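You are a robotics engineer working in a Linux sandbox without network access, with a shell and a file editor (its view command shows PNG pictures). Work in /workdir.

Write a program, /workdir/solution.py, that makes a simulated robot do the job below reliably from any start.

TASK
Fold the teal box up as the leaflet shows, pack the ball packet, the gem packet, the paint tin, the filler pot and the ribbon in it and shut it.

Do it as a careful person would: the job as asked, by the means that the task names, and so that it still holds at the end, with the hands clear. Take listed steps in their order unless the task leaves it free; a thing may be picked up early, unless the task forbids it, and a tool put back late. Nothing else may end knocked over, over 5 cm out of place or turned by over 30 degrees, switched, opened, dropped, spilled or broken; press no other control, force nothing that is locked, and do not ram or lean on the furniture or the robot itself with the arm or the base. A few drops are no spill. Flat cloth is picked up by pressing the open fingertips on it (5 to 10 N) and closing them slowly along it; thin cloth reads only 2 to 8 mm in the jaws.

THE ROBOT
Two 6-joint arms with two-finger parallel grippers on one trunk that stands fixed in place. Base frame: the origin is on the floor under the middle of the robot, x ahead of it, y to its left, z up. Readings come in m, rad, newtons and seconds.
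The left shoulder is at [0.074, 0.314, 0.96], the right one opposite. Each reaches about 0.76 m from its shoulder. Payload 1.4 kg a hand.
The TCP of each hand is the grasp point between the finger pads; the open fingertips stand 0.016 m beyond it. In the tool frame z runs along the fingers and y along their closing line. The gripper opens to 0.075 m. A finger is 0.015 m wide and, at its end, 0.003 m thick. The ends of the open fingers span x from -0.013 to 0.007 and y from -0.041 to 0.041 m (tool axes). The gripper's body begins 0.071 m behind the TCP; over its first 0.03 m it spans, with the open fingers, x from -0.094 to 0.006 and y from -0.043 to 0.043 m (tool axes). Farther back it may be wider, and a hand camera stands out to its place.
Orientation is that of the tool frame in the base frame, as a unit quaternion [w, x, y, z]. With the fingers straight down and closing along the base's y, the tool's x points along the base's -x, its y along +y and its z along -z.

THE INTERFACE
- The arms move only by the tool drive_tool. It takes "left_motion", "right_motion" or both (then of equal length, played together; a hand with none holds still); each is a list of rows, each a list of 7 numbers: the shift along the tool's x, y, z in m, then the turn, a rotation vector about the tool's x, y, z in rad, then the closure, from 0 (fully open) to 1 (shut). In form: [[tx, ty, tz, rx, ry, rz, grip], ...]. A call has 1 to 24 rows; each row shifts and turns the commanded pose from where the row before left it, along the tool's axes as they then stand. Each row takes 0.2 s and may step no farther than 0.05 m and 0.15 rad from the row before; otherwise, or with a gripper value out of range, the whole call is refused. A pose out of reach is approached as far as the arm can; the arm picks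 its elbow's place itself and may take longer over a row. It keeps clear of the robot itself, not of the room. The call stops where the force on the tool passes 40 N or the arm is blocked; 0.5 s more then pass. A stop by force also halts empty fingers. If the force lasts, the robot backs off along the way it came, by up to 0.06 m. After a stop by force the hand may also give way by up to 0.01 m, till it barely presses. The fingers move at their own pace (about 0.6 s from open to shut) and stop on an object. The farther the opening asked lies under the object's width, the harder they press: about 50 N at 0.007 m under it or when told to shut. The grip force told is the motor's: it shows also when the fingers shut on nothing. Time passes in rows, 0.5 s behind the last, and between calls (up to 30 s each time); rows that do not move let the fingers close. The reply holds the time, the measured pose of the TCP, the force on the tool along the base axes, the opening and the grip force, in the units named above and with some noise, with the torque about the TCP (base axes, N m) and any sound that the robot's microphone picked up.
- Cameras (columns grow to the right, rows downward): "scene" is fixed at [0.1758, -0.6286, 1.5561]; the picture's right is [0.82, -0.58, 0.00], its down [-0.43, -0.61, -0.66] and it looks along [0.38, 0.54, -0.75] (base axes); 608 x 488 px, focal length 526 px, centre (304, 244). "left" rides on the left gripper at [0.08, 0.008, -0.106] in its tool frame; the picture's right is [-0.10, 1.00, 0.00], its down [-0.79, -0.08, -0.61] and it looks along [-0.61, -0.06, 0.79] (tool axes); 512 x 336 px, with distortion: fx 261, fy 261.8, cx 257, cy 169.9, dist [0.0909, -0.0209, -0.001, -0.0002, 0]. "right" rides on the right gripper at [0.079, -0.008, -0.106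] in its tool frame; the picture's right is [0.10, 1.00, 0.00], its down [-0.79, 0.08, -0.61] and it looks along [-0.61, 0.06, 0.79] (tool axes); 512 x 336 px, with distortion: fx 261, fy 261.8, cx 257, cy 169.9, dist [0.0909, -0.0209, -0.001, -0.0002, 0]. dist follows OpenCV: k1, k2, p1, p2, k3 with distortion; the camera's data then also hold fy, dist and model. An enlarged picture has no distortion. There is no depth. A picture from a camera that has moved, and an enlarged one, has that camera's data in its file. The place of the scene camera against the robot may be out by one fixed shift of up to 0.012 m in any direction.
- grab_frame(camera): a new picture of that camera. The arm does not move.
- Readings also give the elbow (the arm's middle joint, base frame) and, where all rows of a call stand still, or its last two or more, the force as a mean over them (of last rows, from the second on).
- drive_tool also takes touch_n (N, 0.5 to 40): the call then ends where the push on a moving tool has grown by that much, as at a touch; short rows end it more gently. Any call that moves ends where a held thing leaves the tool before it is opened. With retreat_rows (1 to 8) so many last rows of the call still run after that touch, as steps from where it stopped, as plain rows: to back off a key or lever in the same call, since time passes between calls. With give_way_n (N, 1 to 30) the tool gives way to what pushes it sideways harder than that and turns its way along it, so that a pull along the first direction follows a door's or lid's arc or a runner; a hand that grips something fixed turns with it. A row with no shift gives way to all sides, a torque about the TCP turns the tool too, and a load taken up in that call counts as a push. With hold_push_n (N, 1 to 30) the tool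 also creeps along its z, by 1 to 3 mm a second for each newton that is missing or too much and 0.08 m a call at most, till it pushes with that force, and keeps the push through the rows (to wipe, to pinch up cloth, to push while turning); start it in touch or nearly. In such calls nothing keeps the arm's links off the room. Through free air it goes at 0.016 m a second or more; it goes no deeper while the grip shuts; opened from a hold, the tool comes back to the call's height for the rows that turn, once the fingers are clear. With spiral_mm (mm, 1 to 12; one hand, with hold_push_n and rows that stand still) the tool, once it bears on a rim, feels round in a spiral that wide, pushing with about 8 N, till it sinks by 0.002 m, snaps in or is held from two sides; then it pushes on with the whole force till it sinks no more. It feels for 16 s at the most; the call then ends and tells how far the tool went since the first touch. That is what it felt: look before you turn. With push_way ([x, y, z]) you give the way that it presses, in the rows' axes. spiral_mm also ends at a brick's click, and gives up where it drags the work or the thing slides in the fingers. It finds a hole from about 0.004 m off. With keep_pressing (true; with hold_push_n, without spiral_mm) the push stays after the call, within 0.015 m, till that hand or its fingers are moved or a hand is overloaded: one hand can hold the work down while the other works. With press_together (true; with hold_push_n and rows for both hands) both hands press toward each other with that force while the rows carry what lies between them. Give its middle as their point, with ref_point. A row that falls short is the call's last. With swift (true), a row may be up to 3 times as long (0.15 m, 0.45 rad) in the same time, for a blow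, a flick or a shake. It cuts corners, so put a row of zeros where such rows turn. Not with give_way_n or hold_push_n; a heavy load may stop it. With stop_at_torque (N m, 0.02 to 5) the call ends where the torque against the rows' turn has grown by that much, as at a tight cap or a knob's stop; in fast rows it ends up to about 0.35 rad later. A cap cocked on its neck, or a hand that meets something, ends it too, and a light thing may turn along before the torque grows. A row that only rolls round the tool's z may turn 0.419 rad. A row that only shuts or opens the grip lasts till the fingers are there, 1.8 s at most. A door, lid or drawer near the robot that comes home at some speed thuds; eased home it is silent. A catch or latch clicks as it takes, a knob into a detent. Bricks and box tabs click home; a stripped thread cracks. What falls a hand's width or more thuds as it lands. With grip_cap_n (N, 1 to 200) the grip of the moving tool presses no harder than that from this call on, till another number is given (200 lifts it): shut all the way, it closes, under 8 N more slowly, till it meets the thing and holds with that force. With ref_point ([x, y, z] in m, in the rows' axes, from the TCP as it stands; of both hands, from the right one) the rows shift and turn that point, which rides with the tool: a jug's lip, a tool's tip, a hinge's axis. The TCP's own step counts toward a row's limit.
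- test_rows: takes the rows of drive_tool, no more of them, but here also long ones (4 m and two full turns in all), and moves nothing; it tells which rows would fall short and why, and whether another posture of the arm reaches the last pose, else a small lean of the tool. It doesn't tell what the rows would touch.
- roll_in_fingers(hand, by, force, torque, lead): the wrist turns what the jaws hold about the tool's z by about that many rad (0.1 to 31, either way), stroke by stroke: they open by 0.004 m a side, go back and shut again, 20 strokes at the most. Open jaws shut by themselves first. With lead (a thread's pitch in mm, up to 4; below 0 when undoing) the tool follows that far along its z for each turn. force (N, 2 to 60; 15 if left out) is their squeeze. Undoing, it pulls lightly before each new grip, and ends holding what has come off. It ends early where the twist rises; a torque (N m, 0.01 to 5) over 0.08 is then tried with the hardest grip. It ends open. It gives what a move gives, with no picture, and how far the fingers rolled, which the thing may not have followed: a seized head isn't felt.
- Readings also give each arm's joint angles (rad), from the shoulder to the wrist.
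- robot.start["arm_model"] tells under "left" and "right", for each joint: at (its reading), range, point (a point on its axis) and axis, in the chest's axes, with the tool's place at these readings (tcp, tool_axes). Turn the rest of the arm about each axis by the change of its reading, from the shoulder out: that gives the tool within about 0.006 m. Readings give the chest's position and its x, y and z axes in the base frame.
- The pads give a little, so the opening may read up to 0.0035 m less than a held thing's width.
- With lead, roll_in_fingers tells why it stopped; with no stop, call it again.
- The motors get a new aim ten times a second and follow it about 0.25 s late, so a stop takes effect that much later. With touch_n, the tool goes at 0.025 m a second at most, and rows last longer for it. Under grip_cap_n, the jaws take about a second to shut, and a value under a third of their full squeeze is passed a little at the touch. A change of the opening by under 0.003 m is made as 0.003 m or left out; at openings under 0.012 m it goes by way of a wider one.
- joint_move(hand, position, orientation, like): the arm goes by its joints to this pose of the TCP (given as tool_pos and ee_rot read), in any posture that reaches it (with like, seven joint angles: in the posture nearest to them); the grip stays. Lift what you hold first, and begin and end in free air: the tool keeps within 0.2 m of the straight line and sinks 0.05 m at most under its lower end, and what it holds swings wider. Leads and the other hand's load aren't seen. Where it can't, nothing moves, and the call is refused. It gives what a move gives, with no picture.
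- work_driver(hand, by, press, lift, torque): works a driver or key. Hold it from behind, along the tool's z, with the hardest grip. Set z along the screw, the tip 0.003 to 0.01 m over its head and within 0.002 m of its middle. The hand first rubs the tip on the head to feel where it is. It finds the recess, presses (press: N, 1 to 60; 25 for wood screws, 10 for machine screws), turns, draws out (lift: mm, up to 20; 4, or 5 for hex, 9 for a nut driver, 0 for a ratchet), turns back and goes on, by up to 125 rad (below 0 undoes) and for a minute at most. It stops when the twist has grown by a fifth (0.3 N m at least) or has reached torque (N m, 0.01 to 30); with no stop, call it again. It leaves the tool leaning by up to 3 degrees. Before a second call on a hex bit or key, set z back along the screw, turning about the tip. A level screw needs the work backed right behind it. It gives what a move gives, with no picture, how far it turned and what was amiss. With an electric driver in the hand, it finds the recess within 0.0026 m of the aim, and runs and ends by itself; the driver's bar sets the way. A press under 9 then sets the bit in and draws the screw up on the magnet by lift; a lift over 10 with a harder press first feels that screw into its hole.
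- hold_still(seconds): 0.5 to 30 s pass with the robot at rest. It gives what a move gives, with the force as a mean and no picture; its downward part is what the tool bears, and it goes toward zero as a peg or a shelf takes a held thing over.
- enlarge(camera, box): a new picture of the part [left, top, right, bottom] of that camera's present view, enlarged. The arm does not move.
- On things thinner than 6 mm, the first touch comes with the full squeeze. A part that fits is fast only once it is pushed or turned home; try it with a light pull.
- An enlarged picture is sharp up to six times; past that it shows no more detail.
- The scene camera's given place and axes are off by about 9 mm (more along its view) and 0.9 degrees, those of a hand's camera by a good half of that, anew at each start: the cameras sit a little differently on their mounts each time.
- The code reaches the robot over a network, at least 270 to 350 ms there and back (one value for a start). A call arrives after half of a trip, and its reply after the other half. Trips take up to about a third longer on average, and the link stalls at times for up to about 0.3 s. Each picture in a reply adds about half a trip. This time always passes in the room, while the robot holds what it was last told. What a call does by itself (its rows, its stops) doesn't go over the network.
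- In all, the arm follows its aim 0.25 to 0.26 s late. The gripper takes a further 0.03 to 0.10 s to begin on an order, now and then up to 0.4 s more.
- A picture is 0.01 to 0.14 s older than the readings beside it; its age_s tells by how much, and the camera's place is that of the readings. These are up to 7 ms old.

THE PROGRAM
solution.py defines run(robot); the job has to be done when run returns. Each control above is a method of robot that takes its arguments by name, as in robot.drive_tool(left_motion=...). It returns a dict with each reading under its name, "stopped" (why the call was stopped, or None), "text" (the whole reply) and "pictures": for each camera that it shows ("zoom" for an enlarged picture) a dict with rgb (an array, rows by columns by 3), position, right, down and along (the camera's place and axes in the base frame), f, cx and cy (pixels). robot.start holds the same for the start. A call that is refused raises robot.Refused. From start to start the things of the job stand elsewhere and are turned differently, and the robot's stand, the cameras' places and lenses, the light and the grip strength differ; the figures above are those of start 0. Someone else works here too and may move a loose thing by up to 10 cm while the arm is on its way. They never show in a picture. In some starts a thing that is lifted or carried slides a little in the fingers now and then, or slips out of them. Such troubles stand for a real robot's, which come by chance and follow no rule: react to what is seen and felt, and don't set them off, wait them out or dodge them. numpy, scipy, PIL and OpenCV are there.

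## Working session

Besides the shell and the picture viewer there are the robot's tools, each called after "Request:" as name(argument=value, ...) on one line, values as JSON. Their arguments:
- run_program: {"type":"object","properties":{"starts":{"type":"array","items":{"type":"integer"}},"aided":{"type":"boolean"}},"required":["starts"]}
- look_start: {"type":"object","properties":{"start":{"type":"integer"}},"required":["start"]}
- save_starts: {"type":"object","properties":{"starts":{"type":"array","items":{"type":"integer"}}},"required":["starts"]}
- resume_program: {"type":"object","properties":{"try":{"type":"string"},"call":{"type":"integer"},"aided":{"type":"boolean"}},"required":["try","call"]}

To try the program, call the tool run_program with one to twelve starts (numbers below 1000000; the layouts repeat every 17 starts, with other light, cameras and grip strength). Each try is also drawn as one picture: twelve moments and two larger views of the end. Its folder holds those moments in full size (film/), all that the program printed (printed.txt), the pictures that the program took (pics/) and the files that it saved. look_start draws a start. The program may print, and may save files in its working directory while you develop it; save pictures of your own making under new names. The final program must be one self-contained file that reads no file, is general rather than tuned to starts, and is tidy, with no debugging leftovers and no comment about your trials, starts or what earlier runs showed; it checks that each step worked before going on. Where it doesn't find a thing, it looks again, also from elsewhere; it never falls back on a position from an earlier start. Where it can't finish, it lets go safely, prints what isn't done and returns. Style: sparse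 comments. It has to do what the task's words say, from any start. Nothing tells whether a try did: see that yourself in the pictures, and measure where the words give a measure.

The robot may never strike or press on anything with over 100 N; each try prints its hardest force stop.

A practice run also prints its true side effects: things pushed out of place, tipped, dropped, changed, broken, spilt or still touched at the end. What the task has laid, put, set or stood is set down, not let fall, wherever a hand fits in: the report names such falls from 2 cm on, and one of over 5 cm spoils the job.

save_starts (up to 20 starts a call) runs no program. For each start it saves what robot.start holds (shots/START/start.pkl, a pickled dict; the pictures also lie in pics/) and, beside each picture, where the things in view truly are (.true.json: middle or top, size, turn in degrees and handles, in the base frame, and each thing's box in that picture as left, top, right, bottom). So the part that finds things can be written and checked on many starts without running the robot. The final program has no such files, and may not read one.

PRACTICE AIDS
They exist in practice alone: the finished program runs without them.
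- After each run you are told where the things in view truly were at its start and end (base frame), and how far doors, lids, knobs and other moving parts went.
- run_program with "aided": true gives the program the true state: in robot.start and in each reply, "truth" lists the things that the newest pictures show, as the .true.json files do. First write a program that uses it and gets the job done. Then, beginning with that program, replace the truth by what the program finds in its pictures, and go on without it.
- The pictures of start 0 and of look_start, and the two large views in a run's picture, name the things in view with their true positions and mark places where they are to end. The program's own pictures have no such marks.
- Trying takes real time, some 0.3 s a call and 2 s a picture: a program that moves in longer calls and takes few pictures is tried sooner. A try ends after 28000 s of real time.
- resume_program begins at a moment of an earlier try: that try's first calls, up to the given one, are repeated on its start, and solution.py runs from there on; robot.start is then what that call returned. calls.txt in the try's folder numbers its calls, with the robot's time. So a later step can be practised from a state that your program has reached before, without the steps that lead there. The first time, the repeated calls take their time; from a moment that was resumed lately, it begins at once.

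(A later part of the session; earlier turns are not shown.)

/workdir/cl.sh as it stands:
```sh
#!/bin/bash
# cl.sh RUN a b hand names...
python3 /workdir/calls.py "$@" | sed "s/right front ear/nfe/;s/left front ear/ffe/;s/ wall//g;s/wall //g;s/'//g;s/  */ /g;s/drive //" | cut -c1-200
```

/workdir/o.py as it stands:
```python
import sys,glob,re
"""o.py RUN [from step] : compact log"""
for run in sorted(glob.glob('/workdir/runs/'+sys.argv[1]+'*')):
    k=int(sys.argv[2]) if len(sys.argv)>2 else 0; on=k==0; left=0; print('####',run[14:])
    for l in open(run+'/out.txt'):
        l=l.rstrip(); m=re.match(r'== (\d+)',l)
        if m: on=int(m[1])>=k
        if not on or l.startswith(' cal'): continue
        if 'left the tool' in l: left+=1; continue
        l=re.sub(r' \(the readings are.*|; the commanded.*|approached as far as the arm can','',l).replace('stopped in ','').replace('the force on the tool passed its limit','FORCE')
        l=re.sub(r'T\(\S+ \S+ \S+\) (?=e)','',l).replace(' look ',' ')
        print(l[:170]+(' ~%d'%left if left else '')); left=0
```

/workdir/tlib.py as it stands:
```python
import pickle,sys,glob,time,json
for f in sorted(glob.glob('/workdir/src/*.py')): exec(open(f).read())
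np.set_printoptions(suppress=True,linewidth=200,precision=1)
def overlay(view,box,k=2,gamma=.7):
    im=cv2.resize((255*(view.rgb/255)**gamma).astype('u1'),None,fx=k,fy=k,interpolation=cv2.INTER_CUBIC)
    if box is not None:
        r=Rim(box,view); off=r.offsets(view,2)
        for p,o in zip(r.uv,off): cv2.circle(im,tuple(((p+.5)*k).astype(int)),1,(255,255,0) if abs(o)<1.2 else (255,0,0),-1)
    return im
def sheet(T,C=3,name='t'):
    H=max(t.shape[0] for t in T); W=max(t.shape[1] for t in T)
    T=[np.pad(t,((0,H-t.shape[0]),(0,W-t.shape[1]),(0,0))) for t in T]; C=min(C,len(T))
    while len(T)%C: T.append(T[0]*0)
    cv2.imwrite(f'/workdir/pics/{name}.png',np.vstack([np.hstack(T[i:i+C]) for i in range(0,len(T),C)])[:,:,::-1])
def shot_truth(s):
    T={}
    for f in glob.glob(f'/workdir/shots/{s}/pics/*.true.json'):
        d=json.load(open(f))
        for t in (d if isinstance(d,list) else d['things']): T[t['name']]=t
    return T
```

```bash
cd /workdir && for s in 28 29 31 33; do python3 o.py 074_start$s 10; done; python3 o.py 074_start17
```

```text
#### 074_start28
== 10 shutting the lid #737 t=1504
  #749 steady [-41.4  74.9  52.4] T(0.361 -0.108 9) top 81 inner 98 nbe 87 fbe 87
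 #761 r n122 0.80 UNSHOWN e(-14 -3 -0.1 z1.1) back 25/? lid 2/-0 flap 68/62
 #764 r n230 0.79 e(-11 -1 -0.0 z-0.1) back 27/? lid -0/-0 flap 62/62 nw 88/91
  #764 prop T(0.361 -0.110 9) top 81 inner 98 flap 62 nw 91
  #772 swung 8 T(0.361 -0.110 9) top 81 inner 98 lid 61 flap 62 nw 91
  #775 tuck [62, 0, 70, 34] T(0.361 -0.110 9) top 81 inner 98 lid 62 flap 64 nw 91 fw 89
  #778 tuck [63, -4, 85, 28] T(0.361 -0.110 9) top 81 inner 98 lid 65 flap 77 nw 91 fw 89
  #781 tuck [65, -7, 102, 25] T(0.361 -0.110 9) top 81 inner 98 lid 71 flap 89 nw 91 fw 89
  #784 tuck [66, -9, 116, 25] T(0.361 -0.111 9) top 81 inner 98 lid 72 flap 96 nw 91 fw 89
  #787 tuck [69, -10, 118, 24] T(0.361 -0.111 9) top 81 inner 98 lid 74 flap 98 nw 90 fw 89
  #790 tuck [73, -10, 116, 24] T(0.361 -0.111 9) top 81 inner 98 lid 78 flap 98 nw 90 fw 89
  #793 tuck [78, -10, 112, 20] T(0.361 -0.111 9) top 81 inner 98 lid 82 flap 93 nw 90 fw 89
 #796 r n70 0.95 e(-11 -1 -0.4 z0.3) lid 81/83
  #798 press (89, 81, 10, 52) -0.0006 T(0.361 -0.111 9) top 81 inner 98 lid 84 flap 92 nw 90
  #800 press (89, 86, 15, 52) -0.0001 T(0.361 -0.111 9) top 81 inner 98 lid 90 flap 90 nw 90
  #802 press (90, 90, 15, 52) 0.0028 T(0.361 -0.111 9) top 81 inner 98 lid 93 flap 87 nw 90 fw 89
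  #804 press (90, 92, 15, 52) 0.0025 T(0.361 -0.111 9) top 81 inner 98 lid 95 flap 85 nw 90 fw 89
 #810 r n68 0.96 e(-12 -4 -0.5 z0.1) lid 89/95 flap 89/85
== end #815 t=1660 T(0.361 -0.111 9) back 88 lid 95 near 90 nbe 90 nw 90 fbe 90 fw 89
#### 074_start29
== 10 shutting the lid #702 t=1436
  #712 steady [-43.3  78.8  50.4] T(0.423 -0.028 2) top 81 inner 98 nbe 87 fbe 87
 #725 r n116 0.91 UNSHOWN e(-9 -6 -0.1 z0.2) back 18/? lid 4/-0 flap 65/61
 #728 r n235 0.80 e(-5 -5 -0.4 z-0.9) back 22/? lid -1/-0 flap 61/61 nw 89/93
  #728 prop T(0.423 -0.029 2) top 81 inner 98 flap 61 nw 93
  #735 swung 14 T(0.423 -0.029 2) top 81 inner 98 lid 61 flap 61 nw 93
  #738 tuck [62, 0, 70, 34] T(0.423 -0.029 2) top 81 inner 98 lid 63 flap 66 nw 93 fw 87
  #741 tuck [63, -4, 85, 28] T(0.423 -0.029 2) top 81 inner 98 lid 65 flap 78 nw 93 fw 87
  #744 tuck [65, -7, 102, 25] T(0.423 -0.029 2) top 81 inner 98 lid 71 flap 91 nw 93 fw 87
  #747 tuck [66, -9, 116, 25] T(0.423 -0.029 2) top 81 inner 98 lid 72 flap 99 nw 92 fw 87
  #750 tuck [69, -10, 118, 24] T(0.423 -0.029 2) top 81 inner 98 lid 75 flap 100 nw 92 fw 87
  #753 tuck [73, -10, 116, 24] T(0.423 -0.029 2) top 81 inner 98 lid 78 flap 97 nw 92 fw 87
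  #755 tuck [78, -10, 112, 20] T(0.423 -0.029 2) top 81 inner 98 lid 82 flap 94 nw 92 fw 88
 #758 r n70 0.93 e(-5 -4 -0.5 z0.8) lid 84/84
  #760 press (89, 81, 10, 52) -0.0031 T(0.423 -0.029 2) top 81 inner 98 lid 86 flap 92 nw 92
  #762 press (89, 86, 15, 52) 0.0011 T(0.423 -0.029 2) top 81 inner 98 lid 88 flap 91 nw 92
  #764 press (90, 90, 15, 52) 0.0015 T(0.423 -0.029 2) top 81 inner 98 lid 92 flap 88 nw 92
  #766 press (90, 92, 15, 52) 0.0003 T(0.423 -0.029 2) top 81 inner 98 lid 94 flap 86 nw 92
 #772 r n67 0.97 e(-7 -7 -0.6 z0.3) lid 90/94 flap 89/86
== end #777 t=1589 T(0.423 -0.029 2) back 88 nbe 90
#### 074_start31
== 10 shutting the lid #730 t=1538
  #740 steady [-43.5  76.1  51.4] T(0.368 -0.109 2) top 82 inner 97 near 91 nbe 87 fbe 87
 #752 r n130 0.96 UNSHOWN e(-7 -1 0.6 z0.5) back 24/? lid 3/-0 flap 66/62
 #755 r n250 0.81 e(-2 2 0.5 z-0.5) back 27/? lid -1/-0 flap 61/62 nw 89/92
  #755 prop T(0.369 -0.110 2) top 82 inner 97 flap 62 near 91 nw 92
  #763 swung 0 T(0.369 -0.110 2) top 82 inner 97 lid 61 flap 62 near 91 nw 92
  #766 tuck [62, 0, 70, 34] T(0.369 -0.110 2) top 82 inner 97 lid 62 flap 69 nw 92 fw 91
  #769 tuck [63, -4, 85, 28] T(0.369 -0.110 2) top 82 inner 97 lid 66 flap 80 nw 92 fw 91
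  #772 tuck [65, -7, 102, 25] T(0.369 -0.110 2) top 82 inner 97 lid 71 flap 91 nw 92 fw 91
  #775 tuck [66, -9, 116, 25] T(0.369 -0.110 2) top 82 inner 97 lid 72 flap 100 nw 92 fw 90
  #778 tuck [69, -10, 118, 24] T(0.369 -0.110 2) top 82 inner 97 lid 75 flap 100 nw 92 fw 90
  #781 tuck [73, -10, 116, 24] T(0.369 -0.110 2) top 82 inner 97 lid 79 flap 100 nw 92 fw 90
  #784 tuck [78, -10, 112, 20] T(0.369 -0.110 2) top 82 inner 97 lid 82 flap 98 nw 91 fw 90
 #787 r n84 0.89 e(-0 2 0.3 z1.8) lid 82/83
  #789 press (89, 81, 10, 52) -0.0012 T(0.369 -0.110 2) top 82 inner 97 lid 83 flap 93 near 91 nw 91
  #791 press (89, 86, 15, 52) -0.0008 T(0.369 -0.110 2) top 82 inner 97 lid 88 flap 91 near 91 nw 91
  #793 press (90, 90, 15, 52) 0.0006 T(0.369 -0.110 2) top 82 inner 97 lid 92 flap 88 near 91 nw 91
  #795 press (90, 92, 15, 52) -0.0003 T(0.369 -0.110 2) top 82 inner 97 lid 94 flap 86 near 91 nw 91
 #801 r n76 0.97 e(-2 -0 0.2 z0.2) lid 89/94 flap 89/86
== end #806 t=1700 T(0.369 -0.110 2) back 88 lid 94 near 91 nbe 90 nw 91 fbe 90
#### 074_start33
== 10 shutting the lid #762 t=1603
  #771 steady [-42.7  78.6  50.6] T(0.400 -0.048 1) top 80 inner 99 nbe 87
 #783 r n137 0.93 UNSHOWN e(-16 -0 -0.4 z1.4) back 19/? lid 4/-0 flap 65/62
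 #786 r n259 0.82 e(-12 2 -0.3 z0.0) back 21/? lid 1/-0 flap 61/62 nw 90/93
  #786 prop T(0.401 -0.049 2) top 80 inner 99 flap 62 nw 93
  #793 swung 20 T(0.401 -0.049 2) top 80 inner 99 lid 62 flap 62 nw 93
  #796 tuck [62, 0, 70, 34] T(0.401 -0.049 2) top 80 inner 99 lid 62 flap 66 nw 93 fw 87
  #799 tuck [63, -4, 85, 28] T(0.401 -0.049 2) top 80 inner 99 lid 64 flap 78 nw 93 fw 87
  #802 tuck [65, -7, 102, 25] T(0.401 -0.049 2) top 80 inner 99 lid 71 flap 89 nw 93 fw 87
  #805 tuck [66, -9, 116, 25] T(0.401 -0.049 2) top 80 inner 99 lid 72 flap 97 nw 93 fw 87
  #808 tuck [69, -10, 118, 24] T(0.401 -0.049 2) top 80 inner 99 lid 74 flap 97 nw 92 fw 87
  #811 tuck [73, -10, 116, 24] T(0.401 -0.049 2) top 80 inner 99 lid 78 flap 95 nw 92 fw 87
  #814 tuck [78, -10, 112, 20] T(0.401 -0.049 2) top 80 inner 99 lid 84 flap 92 nw 92 fw 88
 #817 r n69 0.84 e(-12 1 -0.6 z0.7) lid 83/84
  #819 press (89, 81, 10, 52) 0.0 T(0.401 -0.049 2) top 80 inner 99 lid 84 flap 92 nw 92
  #821 press (89, 86, 15, 52) 0.0005 T(0.401 -0.049 2) top 80 inner 99 lid 88 flap 90 nw 92
  #823 press (90, 90, 15, 52) 0.0017 T(0.401 -0.049 2) top 80 inner 99 lid 92 flap 88 nw 92
  #825 press (90, 92, 15, 52) 0.0008 T(0.401 -0.049 2) top 80 inner 99 lid 94 flap 86 nw 92
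 #831 r n66 0.97 e(-14 -2 -0.8 z0.3) lid 89/94 flap 89/86
== end #836 t=1758 T(0.401 -0.049 2) back 88 nbe 90 fbe 90
#### 074_start17
== 0 finding the box #0 t=0
 #8 r n111 0.99 BAD e(6 -5 -0.9 z-1.6)
edge 0.3425000000000002 [0.4, -0.17, 0.0] [0.405, -0.03, 0.0]
== 1 the side walls #36 t=87
 #58 r n173 0.82 e(-1 -13 -0.5 z0.1) near 13/16
 #77 r n146 0.83 e(-2 -11 -0.5 z-0.2) near 58/59 ~1
 #95 r n158 0.91 e(-2 -12 -0.6 z-0.3) near 80/81
 #129 r n138 0.94 e(-1 -7 -0.6 z0.5) far 4/4
 #146 r n103 0.91 e(-1 -8 -1.3 z0.8) far 21/21
A pinch is broken off: the card isn't in the fingers ~3
  ! #159 heard: thud, thud
 #164 r n0 0.00 BAD T(0.353 -0.259 176 tilt173) e(43 85 -176.3 z-0.0) far 76/?
 #167 r n0 0.00 BAD T(0.353 -0.259 176 tilt173) e(43 85 -176.3 z-0.0) far 64/?
 #170 r n0 0.00 BAD T(0.353 -0.259 176 tilt173) e(43 85 -176.3 z-0.0) far 97/?
 #173 r n0 0.00 BAD T(0.353 -0.259 176 tilt173) e(43 85 -176.3 z-0.0) far 108/?
 #176 r n0 0.00 BAD T(0.353 -0.259 176 tilt173) e(43 85 -176.3 z-0.0) far 99/?
 #179 r n0 0.00 BAD T(0.353 -0.259 176 tilt173) e(43 85 -176.3 z-0.0) far 69/?
 #180 s n23 0.13 BAD T(0.353 -0.259 176 tilt173) e(290 -92 -181.9 z1.7) far 18/?
 #183 r n0 0.00 BAD T(0.353 -0.259 176 tilt173) e(43 85 -176.3 z-0.0) far 69/?
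 #186 r n0 0.00 BAD T(0.353 -0.259 176 tilt173) e(43 85 -176.3 z-0.0) far 99/?
 #189 r n0 0.00 BAD T(0.353 -0.259 176 tilt173) e(43 85 -176.3 z-0.0) far 108/?
 #192 r n0 0.00 BAD T(0.353 -0.259 176 tilt173) e(43 85 -176.3 z-0.0) far 97/?
 #195 r n0 0.00 BAD T(0.353 -0.259 176 tilt173) e(43 85 -176.3 z-0.0) far 66/?
 #196 s n42 0.14 BAD T(0.353 -0.259 176 tilt173) e(291 -92 -183.7 z-0.8) far 32/?
Trouble with the side walls: the box can't be made out
 #200 r n0 0.00 BAD T(0.353 -0.259 176 tilt173) e(43 85 -176.3 z-0.0) far 79/?
 #203 r n0 0.00 BAD T(0.353 -0.259 176 tilt173) e(43 85 -176.3 z-0.0) far 84/?
 #206 r n0 0.00 BAD T(0.353 -0.259 176 tilt173) e(43 85 -176.3 z-0.0) far 97/?
 #209 r n0 0.00 BAD T(0.353 -0.259 176 tilt173) e(43 85 -176.3 z-0.0) far 108/?
 #212 r n0 0.00 BAD T(0.353 -0.259 176 tilt173) e(43 85 -176.3 z-0.0) far 99/?
 #215 r n0 0.00 BAD T(0.353 -0.259 176 tilt173) e(43 85 -176.3 z-0.0) far 69/?
 #216 s n41 0.17 BAD T(0.353 -0.259 176 tilt173) e(291 -93 -184.3 z-0.7) far 33/?
 #219 r n0 0.00 BAD T(0.353 -0.259 176 tilt173) e(43 85 -176.3 z-0.0) far 69/?
 #222 r n0 0.00 BAD T(0.353 -0.259 176 tilt173) e(43 85 -176.3 z-0.0) far 99/?
 #225 r n0 0.00 BAD T(0.353 -0.259 176 tilt173) e(43 85 -176.3 z-0.0) far 108/?
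 #228 r n0 0.00 BAD T(0.353 -0.259 176 tilt173) e(43 85 -176.3 z-0.0) far 97/?
 #231 r n0 0.00 BAD T(0.353 -0.259 176 tilt173) e(43 85 -176.3 z-0.0) far 66/?
 #232 s n40 0.14 BAD T(0.353 -0.259 176 tilt173) e(292 -92 -183.0 z-3.1) far 30/?
Trouble with the side walls: the box can't be made out
 #236 r n0 0.00 BAD T(0.353 -0.259 176 tilt173) e(43 85 -176.3 z-0.0) far 79/?
 #239 r n0 0.00 BAD T(0.353 -0.259 176 tilt173) e(43 85 -176.3 z-0.0) far 84/?
 #242 r n0 0.00 BAD T(0.353 -0.259 176 tilt173) e(43 85 -176.3 z-0.0) far 97/?
 #245 r n0 0.00 BAD T(0.353 -0.259 176 tilt173) e(43 85 -176.3 z-0.0) far 108/?
 #248 r n0 0.00 BAD T(0.353 -0.259 176 tilt173) e(43 85 -176.3 z-0.0) far 99/?
 #251 r n0 0.00 BAD T(0.353 -0.259 176 tilt173) e(43 85 -176.3 z-0.0) far 69/?
 #252 s n41 0.17 BAD T(0.353 -0.259 176 tilt173) e(290 -92 -184.3 z-0.3) far 33/?
 #255 r n0 0.00 BAD T(0.353 -0.259 176 tilt173) e(43 85 -176.3 z-0.0) far 69/?
 #258 r n0 0.00 BAD T(0.353 -0.259 176 tilt173) e(43 85 -176.3 z-0.0) far 99/?
 #261 r n0 0.00 BAD T(0.353 -0.259 176 tilt173) e(43 85 -176.3 z-0.0) far 108/?
 #264 r n0 0.00 BAD T(0.353 -0.259 176 tilt173) e(43 85 -176.3 z-0.0) far 97/?
 #267 r n0 0.00 BAD T(0.353 -0.259 176 tilt173) e(43 85 -176.3 z-0.0) far 64/?
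 #268 s n39 0.14 BAD T(0.353 -0.259 176 tilt173) e(293 -94 -183.0 z-4.7) far 32/?
Trouble with the side walls: the box can't be made out
 #272 r n0 0.00 BAD T(0.353 -0.259 176 tilt173) e(43 85 -176.3 z-0.0) far 79/?
 #275 r n0 0.00 BAD T(0.353 -0.259 176 tilt173) e(43 85 -176.3 z-0.0) far 84/?
 #278 r n0 0.00 BAD T(0.353 -0.259 176 tilt173) e(43 85 -176.3 z-0.0) far 97/?
 #281 r n0 0.00 BAD T(0.353 -0.259 176 tilt173) e(43 85 -176.3 z-0.0) far 108/?
 #284 r n0 0.00 BAD T(0.353 -0.259 176 tilt173) e(43 85 -176.3 z-0.0) far 99/?
 #287 r n0 0.00 BAD T(0.353 -0.259 176 tilt173) e(43 85 -176.3 z-0.0) far 69/?
 #288 s n24 0.14 BAD T(0.353 -0.259 176 tilt173) e(292 -97 -181.2 z-1.2) far 16/?
 #291 r n0 0.00 BAD T(0.353 -0.259 176 tilt173) e(43 85 -176.3 z-0.0) far 69/?
 #294 r n0 0.00 BAD T(0.353 -0.259 176 tilt173) e(43 85 -176.3 z-0.0) far 99/?
 #297 r n0 0.00 BAD T(0.353 -0.259 176 tilt173) e(43 85 -176.3 z-0.0) far 108/?
 #300 r n0 0.00 BAD T(0.353 -0.259 176 tilt173) e(43 85 -176.3 z-0.0) far 97/?
 #303 r n0 0.00 BAD T(0.353 -0.259 176 tilt173) e(43 85 -176.3 z-0.0) far 66/?
 #304 s n39 0.14 BAD T(0.353 -0.259 176 tilt173) e(292 -93 -183.1 z-3.8) far 31/?
Trouble with the side walls: the box can't be made out
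 #308 r n0 0.00 BAD T(0.353 -0.259 176 tilt173) e(43 85 -176.3 z-0.0) far 78/?
 #311 r n0 0.00 BAD T(0.353 -0.259 176 tilt173) e(43 85 -176.3 z-0.0) far 64/?
 #314 r n0 0.00 BAD T(0.353 -0.259 176 tilt173) e(43 85 -176.3 z-0.0) far 97/?
 #317 r n0 0.00 BAD T(0.353 -0.259 176 tilt173) e(43 85 -176.3 z-0.0) far 108/?
 #320 r n0 0.00 BAD T(0.353 -0.259 176 tilt173) e(43 85 -176.3 z-0.0) far 99/?
 #323 r n0 0.00 BAD T(0.353 -0.259 176 tilt173) e(43 85 -176.3 z-0.0) far 69/?
 #324 s n22 0.13 BAD T(0.353 -0.259 176 tilt173) e(290 -90 -180.9 z0.2) far 18/?
 #327 r n0 0.00 BAD T(0.353 -0.259 176 tilt173) e(43 85 -176.3 z-0.0) far 69/?
 #330 r n0 0.00 BAD T(0.353 -0.259 176 tilt173) e(43 85 -176.3 z-0.0) far 97/?
 #333 r n0 0.00 BAD T(0.353 -0.259 176 tilt173) e(43 85 -176.3 z-0.0) far 108/?
 #336 r n0 0.00 BAD T(0.353 -0.259 176 tilt173) e(43 85 -176.3 z-0.0) far 96/?
 #339 r n0 0.00 BAD T(0.353 -0.259 176 tilt173) e(43 85 -176.3 z-0.0) far 85/?
 #340 s n30 0.12 BAD T(0.353 -0.259 176 tilt173) e(290 -132 -194.4 z-1.2) far 35/?
Trouble with the side walls: the box can't be made out
GAVE UP
== end #341 t=862 T(0.353 -0.259 176 tilt173)
```

```bash
cd /workdir && cat calls.py; ./cl.sh 074_start17 126 162 right "left side"; sed -n 140,162p runs/074_start17/calls.txt | cut -c1-250; ls runs/074_start17/film
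```

```text
import sys
exec(open('/workdir/tlib.py').read())
run=sorted(glob.glob('/workdir/runs/'+sys.argv[1]+'*'))[-1]; a,b=map(int,sys.argv[2:4]); h=sys.argv[4] if len(sys.argv)>4 else 'right'; names=sys.argv[5:]
C=pickle.load(open(run+'/calls.pkl','rb'))
for n,name,kw,r in C:
    if a<=n<=b and h+'_tool_pos' in r and (name!='drive_tool' or h+'_motion' in kw):
        T=read_pose(r,h); t={x['name']:x for x in r.get('truth',[])}; bx=t.get('teal box',{})
        rows=kw.get(h+'_motion',[])
        print(n,name[:5],len(rows),'ask %.1f'%(75*(1-rows[-1][6])) if rows else '','w %.1f %.0fN'%(r[h+'_gripper_width']*1e3,r[h+'_gripper_force']),apply(T,TIP)*1e3,'z',(T[:3,2]*100).round().astype(int),'F',np.round(r[h+'_ft_force']).astype(int),bx.get('centre'),bx.get('tilt') or '',{k[9:]:x['now'] for k,x in t.items() if 'now' in x and (k[9:] in names if names else abs(x['now'])>2)})
126 1 ask 75.0 w 74.9 0N [ 515.5 -166. 748.9] z [ -1 4 -100] F [-5 -1 1] [0.397, -0.166, 0.742] {left side: 3.7}
127 4 ask 75.0 w 74.9 0N [ 516.1 -166.4 816.2] z [ -3 4 -100] F [-6 -1 -2] [0.397, -0.166, 0.742] {left side: 3.7}
128 1 ask 75.0 w 74.9 0N [ 517.6 -167. 819.3] z [ -3 4 -100] F [10 3 0] [0.397, -0.166, 0.742] {left side: 3.7}
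130 2 ask 62.3 w 61.9 0N [ 507.1 -166.8 773.4] z [ -8 4 -100] F [-4 -1 2] [0.397, -0.166, 0.742] {left side: 3.7}
131 1 ask 62.3 w 61.9 0N [ 505.1 -166.5 771.7] z [ -8 4 -100] F [ 0 -1 1] [0.397, -0.166, 0.742] {left side: 3.7}
132 2 ask 62.3 w 61.9 0N [ 503.7 -165.3 745.3] z [ -9 4 -100] F [ 6 2 -1] [0.397, -0.166, 0.742] {left side: 3.7}
133 1 ask 62.3 w 61.9 0N [ 502.3 -164.8 742.5] z [-10 4 -99] F [5 2 0] [0.397, -0.166, 0.742] {left side: 3.7}
134 1 ask 62.3 w 61.9 0N [ 503.4 -166.4 742.4] z [-10 5 -99] F [-2 0 1] [0.397, -0.166, 0.742] {left side: 3.7}
135 2 ask 62.3 w 61.9 0N [ 504.4 -166.3 740.7] z [ -9 5 -99] F [-2 0 3] [0.397, -0.166, 0.742] {left side: 3.7}
136 7 ask 62.3 w 61.6 0N [ 503.4 -165.5 736.3] z [ -9 4 -99] F [-1 0 22] [0.397, -0.166, 0.742] {left side: 3.7}
137 6 ask 48.1 w 50.0 9N [ 505.9 -165.6 735.2] z [ -7 4 -100] F [ 2 0 22] [0.4, -0.166, 0.742] {left side: 3.4}
138 3 ask 46.0 w 49.7 20N [ 505.3 -164.1 735.6] z [ -7 4 -100] F [ 3 1 21] [0.4, -0.166, 0.742] {left side: 3.7}
139 11 ask 46.0 w 48.2 13N [ 500.2 -163.7 752.7] z [ 56 4 -83] F [ 4 1 12] [0.4, -0.166, 0.741] {left side: 42.4}
140 hold_ 0 w 48.2 12N [ 500. -163.9 752.6] z [ 56 4 -83] F [ 4 -1 10] [0.4, -0.166, 0.741] {left side: 42.4}
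141 7 ask 75.0 w 74.2 0N [ 507.9 -164.3 759.2] z [ 56 3 -83] F [3 0 8] [0.398, -0.166, 0.742] {left side: 20.6}
142 9 ask 75.0 w 74.9 0N [ 511.7 -166.1 748.2] z [ -2 4 -100] F [ 1 1 -1] [0.397, -0.166, 0.742] {left side: 20.6}
143 1 ask 75.0 w 74.9 0N [ 512.1 -166. 748.2] z [ -2 4 -100] F [-2 -1 0] [0.397, -0.166, 0.742] {left side: 20.6}
144 4 ask 75.0 w 74.9 0N [ 510.9 -166.7 815.9] z [ -3 4 -100] F [-4 -1 -1] [0.397, -0.166, 0.742] {left side: 20.6}
145 1 ask 75.0 w 74.9 0N [ 511.7 -164.9 820.3] z [ -3 4 -100] F [9 3 0] [0.397, -0.166, 0.742] {left side: 20.6}
147 1 ask 61.4 w 60.8 0N [ 501.3 -167.1 798.8] z [ -3 4 -100] F [2 0 0] [0.397, -0.166, 0.742] {left side: 20.6}
148 1 ask 61.4 w 60.8 0N [ 503.5 -165.1 800.8] z [ -2 5 -100] F [ 6 1 -1] [0.397, -0.166, 0.742] {left side: 20.6}
149 4 ask 61.4 w 60.8 0N [ 505.4 -164.1 752. ] z [ 0 5 -100] F [-4 -2 1] [0.397, -0.166, 0.742] {left side: 20.6}
150 1 ask 61.4 w 60.8 0N [ 501.6 -166.3 745.8] z [ -2 4 -100] F [-7 -3 2] [0.397, -0.166, 0.742] {left side: 20.6}
151 2 ask 61.4 w 60.8 0N [ 501.1 -165.5 740.3] z [ -3 4 -100] F [-3 0 2] [0.397, -0.166, 0.741] {left side: 20.6}
152 2 ask 61.4 w 60.8 0N [ 501.1 -165.2 739.4] z [ -3 4 -100] F [5 1 8] [0.397, -0.166, 0.741] {left side: 20.6}
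153 7 ask 25.9 w 28.8 12N [ 502.9 -165.2 749.1] z [ -3 4 -100] F [-5 -1 8] [0.394, -0.167, 0.741] {left side: 33.8}
154 10 ask 3.7 w 18.7 3N [ 497.5 -165.9 764.5] z [ -4 4 -100] F [0 0 0] [0.389, -0.167, 0.743] 2 {left side: 43.9}
155 7 ask 3.7 w 13.7 4N [ 490.2 -167.2 771.6] z [ -5 4 -100] F [-4 -2 1] [0.385, -0.168, 0.743] 2 {left side: 51.2}
156 5 ask 3.7 w 12.6 0N [ 484.9 -167.2 777.8] z [ -7 4 -100] F [-1 0 1] [0.369, -0.174, 0.742] {left side: 38.9}
157 5 ask 3.7 w 7.2 18N [ 483. -166. 762.7] z [ -1 4 -100] F [0 0 1] [0.361, -0.17, 0.742] {left side: 29.4}
158 1 ask 0.0 w 0.0 36N [ 484. -166.7 764.2] z [ -1 4 -100] F [0 1 0] [0.353, -0.17, 0.742] {left side: 28.7}
159 3 ask 75.0 w 74.9 0N [ 508.2 -165.3 742.9] z [ -2 4 -100] F [-8 -2 2] [0.313, -0.199, 0.052] 171 {}
160 1 ask 75.0 w 74.9 0N [ 508.6 -165.3 743.2] z [ -1 4 -100] F [-3 0 0] [0.353, -0.259, 0.041] 173 {}
161 4 ask 75.0 w 74.9 0N [ 509.2 -165.8 809.5] z [ -3 3 -100] F [-2 -1 -2] [0.353, -0.259, 0.041] 173 {}
162 joint 0 w 74.9 0N [ 509.2 -165.5 809. ] z [ -3 3 -100] F [-2 0 0] [0.353, -0.259, 0.041] 173 {}
140 297.8 s hold_still
141 300.0 s drive_tool
142 302.8 s drive_tool
143 303.8 s drive_tool
144 305.4 s drive_tool
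145 306.5 s drive_tool
146 306.8 s grab_frame
147 309.0 s drive_tool
148 310.1 s drive_tool
149 311.8 s drive_tool
150 312.9 s drive_tool
151 314.1 s drive_tool
152 315.4 s drive_tool
153 317.7 s drive_tool
154 319.6 s drive_tool
155 321.2 s drive_tool
156 322.2 s drive_tool
157 324.6 s drive_tool
158 325.8 s drive_tool
159 327.3 s drive_tool
160 328.3 s drive_tool
161 330.0 s drive_tool
162 331.0 s joint_move
00_0s.png
01_42s.png
02_78s.png
03_112s.png
04_167s.png
05_242s.png
06_338s.png
07_473s.png
08_626s.png
09_702s.png
10_788s.png
11_863s.png
```

View /workdir/runs/074_start17/film.png

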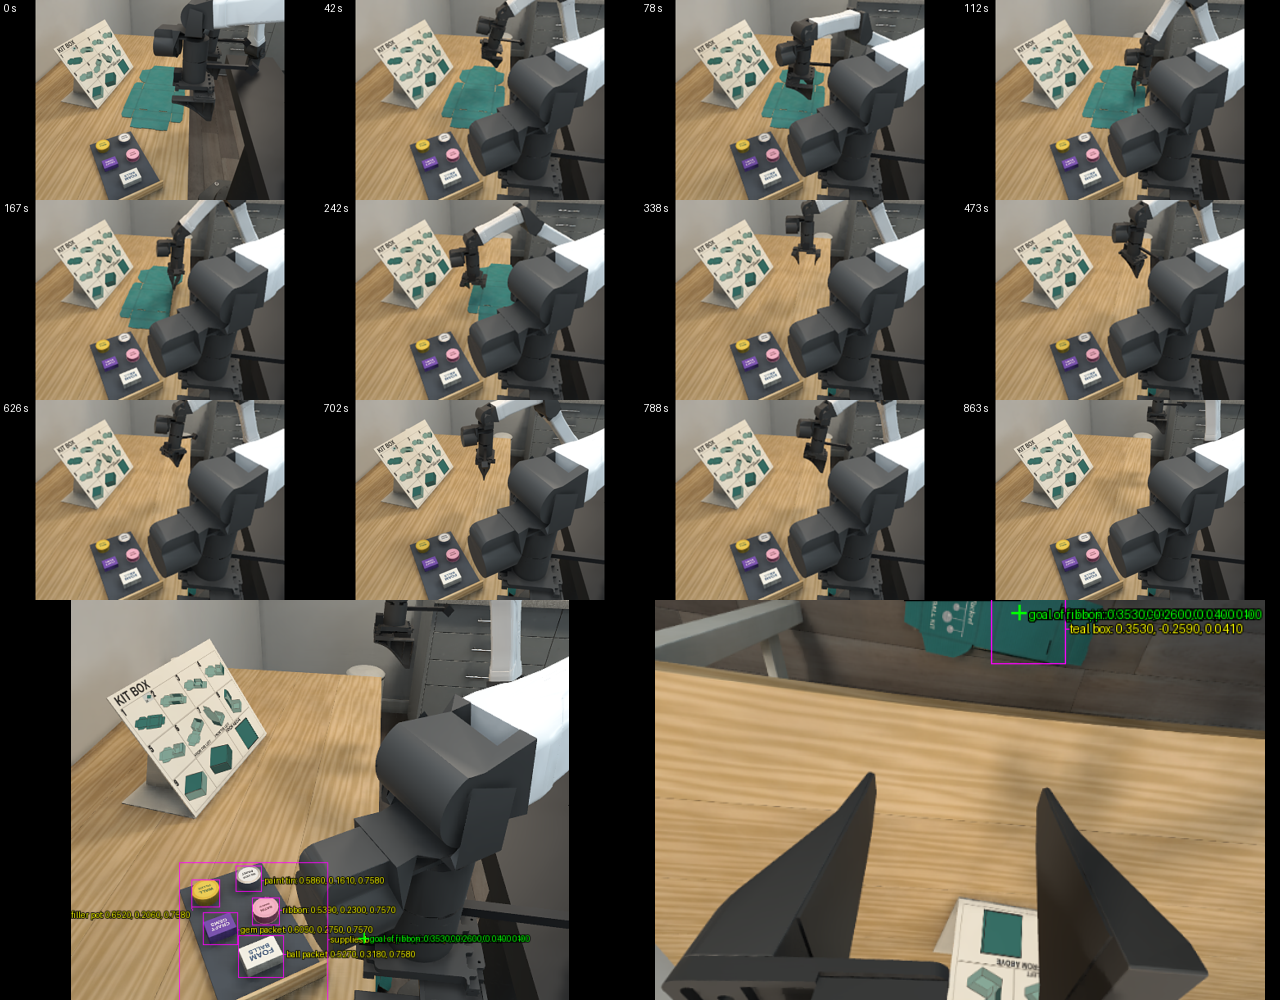

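```bash
cd /workdir && for s in 18 19 20 22 23 25 26 28 29 31 33; do python3 o.py 074_start$s | sed -n '1p;/== 1 /,/== 2 /p' | grep -v '^==' | cut -c1-120; done
```

```text
#### 074_start18
 #55 r n92 0.92 e(16 -1 -0.6 z0.9) far 15/17
 #75 r n125 0.91 e(16 -3 -0.6 z1.8) far 86/86 ffe -0/-9 fbe 0/-9 ~1
 #109 r n150 0.89 e(17 -3 -0.7 z-0.4) near 16/19 fbe -0/-9
 #129 r n125 0.86 e(17 -4 -0.3 z-0.5) near 69/70 fbe -0/-9 ~1
 #148 r n113 0.84 e(16 -2 -0.4 z-0.3) near 82/83 fbe -0/-9
#### 074_start19
 #55 r n99 0.98 e(-16 1 -0.1 z1.8) near 19/18
 #74 r n97 0.94 e(-15 1 -0.4 z1.9) near 67/67 ~2
  ! #86 row 5 (right hand): FORCE at 40 N
A pinch is broken off: row 5 (right hand): FORCE at 40 N
 #92 r n104 0.96 e(-16 0 -0.5 z1.5) near 75/74
 #127 r n111 0.73 UNSHOWN e(-17 6 -0.5 z1.3) far 1/18
 #130 r n184 0.95 e(-16 3 -0.6 z0.9) far 15/18
  ! #148 right hand out of reach, : row 1 (row 1: the arm can't take that pose from this posture; short by 0.0 m and 0.0
 #153 r n134 0.81 e(-16 1 -0.8 z2.5) far 85/86 ffe 1/-8 fbe -0/-8
#### 074_start20
 #52 r n106 0.98 e(7 2 -0.3 z0.9) far 17/18
 #71 r n130 0.92 e(8 1 -1.0 z1.7) far 86/86 ffe 0/-10 fbe 0/-10 ~1
 #104 r n89 0.82 e(6 3 -0.5 z-0.3) near 20/20 fbe -0/-10
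 #120 r n89 0.85 e(5 4 -0.3 z0.6) near 76/76 fbe -0/-10
#### 074_start22
 #55 r n97 0.94 e(10 -5 -0.1 z-0.0) far 17/18
A pinch is broken off: the card isn't in the fingers ~1
 #71 r n94 0.94 e(11 -7 -0.5 z0.1) far 32/32
 #94 r n88 0.79 e(10 -7 -0.3 z0.3) far 84/83 ~2
 #127 r n97 0.98 e(11 -5 0.0 z0.3) near 20/20
 #145 r n93 0.96 e(10 -5 0.7 z0.2) near 67/66 ~1
 #162 r n99 1.00 e(10 -6 0.6 z-0.1) near 83/83
#### 074_start23
 #54 r n94 0.97 e(-24 -0 -0.8 z-0.1) far 18/19
 #73 r n100 0.83 e(-23 -1 -1.0 z0.7) far 87/87 ffe -0/-10 fbe 0/-11 ~1
 #106 r n79 0.85 e(-24 2 -0.5 z-0.3) near 18/19 ffe -0/-10 fbe 0/-11
 #125 r n65 0.78 e(-24 3 -0.0 z0.2) near 78/78 ffe -0/-10 fbe 0/-11 ~1
#### 074_start25
 #56 r n94 1.00 e(-8 -8 -0.4 z0.5) near 19/18
 #75 r n89 0.98 e(-8 -7 -0.3 z1.0) near 63/62 ~2
 #94 r n106 0.91 e(-8 -8 -0.5 z1.4) near 82/82
 #124 r n111 0.81 UNSHOWN e(-10 -4 -0.1 z1.8) far 1/16
 #127 r n183 0.97 e(-10 -6 -0.1 z1.2) far 14/16
A pinch is broken off: the card isn't in the fingers ~1
 #144 r n96 0.98 e(-8 -7 -0.5 z2.4) far 30/29
 #167 r n133 0.84 e(-8 -6 -1.1 z1.6) far 85/86 ffe 1/-8 fbe -0/-9 ~3
#### 074_start26
 #55 r n103 0.94 e(-1 -3 -1.1 z-0.3) near 18/18
 #73 r n96 0.96 e(-2 -4 -1.1 z0.1) near 69/69 ~1
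 #90 r n114 0.97 e(-2 -4 -1.0 z0.5) near 81/81
 #122 r n98 0.89 e(-2 -5 -0.4 z0.9) far 19/18
 #140 r n92 0.79 BAD e(-1 -5 -0.8 z0.8) far 86/86 ffe 0/-8 fbe 0/-8
 #143 r n105 0.92 e(-3 -6 -0.7 z0.8) far 86/86 ffe 0/-8 fbe -0/-8
#### 074_start28
 #55 r n88 0.95 e(-10 -1 -0.4 z0.5) far 17/18
 #73 r n123 0.79 e(-11 -2 -0.7 z0.9) far 86/87 ffe 0/-11 fbe 0/-11 ~1
 #102 r n78 0.80 e(-8 2 -0.0 z-0.1) near 19/20 ffe -0/-11
  ! #110 row 3 (right hand): FORCE at 40 N
A pinch is broken off: row 3 (right hand): FORCE at 40 N
 #116 r n77 0.82 e(-8 3 -0.1 z-0.3) near 20/21 fbe 0/-11
  ! #123 row 3 (right hand): FORCE at 40 N
A pinch is broken off: row 3 (right hand): FORCE at 40 N
 #129 r n77 0.83 e(-8 2 -0.0 z-0.3) near 20/21 fbe 0/-11
 #150 r n65 0.86 e(-9 -3 0.2 z0.7) near 82/81 ffe -0/-11 ~2
#### 074_start29
 #53 r n123 0.95 e(-4 -2 -0.8 z0.3) near 14/14
 #71 r n95 0.95 e(-5 -3 -0.7 z0.8) near 64/64
 #88 r n97 0.89 e(-4 -5 -0.5 z0.5) near 80/80
 #120 r n132 0.90 e(-4 -3 -0.9 z0.8) far 5/6
 #137 r n95 0.84 e(-5 -3 -0.8 z0.7) far 23/23
 #157 r n119 0.74 e(-5 -3 -0.3 z0.6) far 85/85 ffe 1/-7 fbe 0/-7 ~1
#### 074_start31
 #55 r n127 0.97 e(1 2 0.4 z1.0) far 3/4
 #71 r n95 0.98 e(1 3 0.6 z0.9) far 21/21
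 #96 r n122 0.88 e(1 1 0.4 z1.7) far 86/87 ffe 0/-10 fbe 0/-11 ~6
 #131 r n86 0.88 e(2 4 0.2 z0.9) near 19/19
 #152 r n83 0.81 e(2 2 0.1 z0.7) near 74/74 fbe 0/-10 ~2
#### 074_start33
 #53 r n102 0.96 e(-9 1 -0.3 z0.5) near 17/18
 #72 r n97 0.99 e(-10 2 -0.4 z0.7) near 62/61 ~2
  ! #82 row 3 (right hand): FORCE at 40 N
A pinch is broken off: row 3 (right hand): FORCE at 40 N
 #88 r n106 0.98 e(-10 2 -0.4 z0.9) near 70/69
  ! #99 row 12 (right hand): FORCE at 40 N
A pinch is broken off: row 12 (right hand): FORCE at 40 N
 #105 r n108 0.97 e(-11 1 -0.2 z0.6) near 73/72
 #139 r n129 0.96 e(-9 3 0.2 z1.3) far 4/4
 #156 r n103 0.76 UNSHOWN e(-12 4 -0.7 z0.3) far 3/21
 #159 r n181 0.97 UNSHOWN e(-11 3 -0.6 z0.1) far 16/21
 #162 r n163 0.98 e(-12 1 -0.5 z0.9) far 21/21
 #183 r n133 0.88 e(-9 -0 -0.4 z2.2) far 86/86 ffe 0/-9 fbe 0/-10 ~2
```

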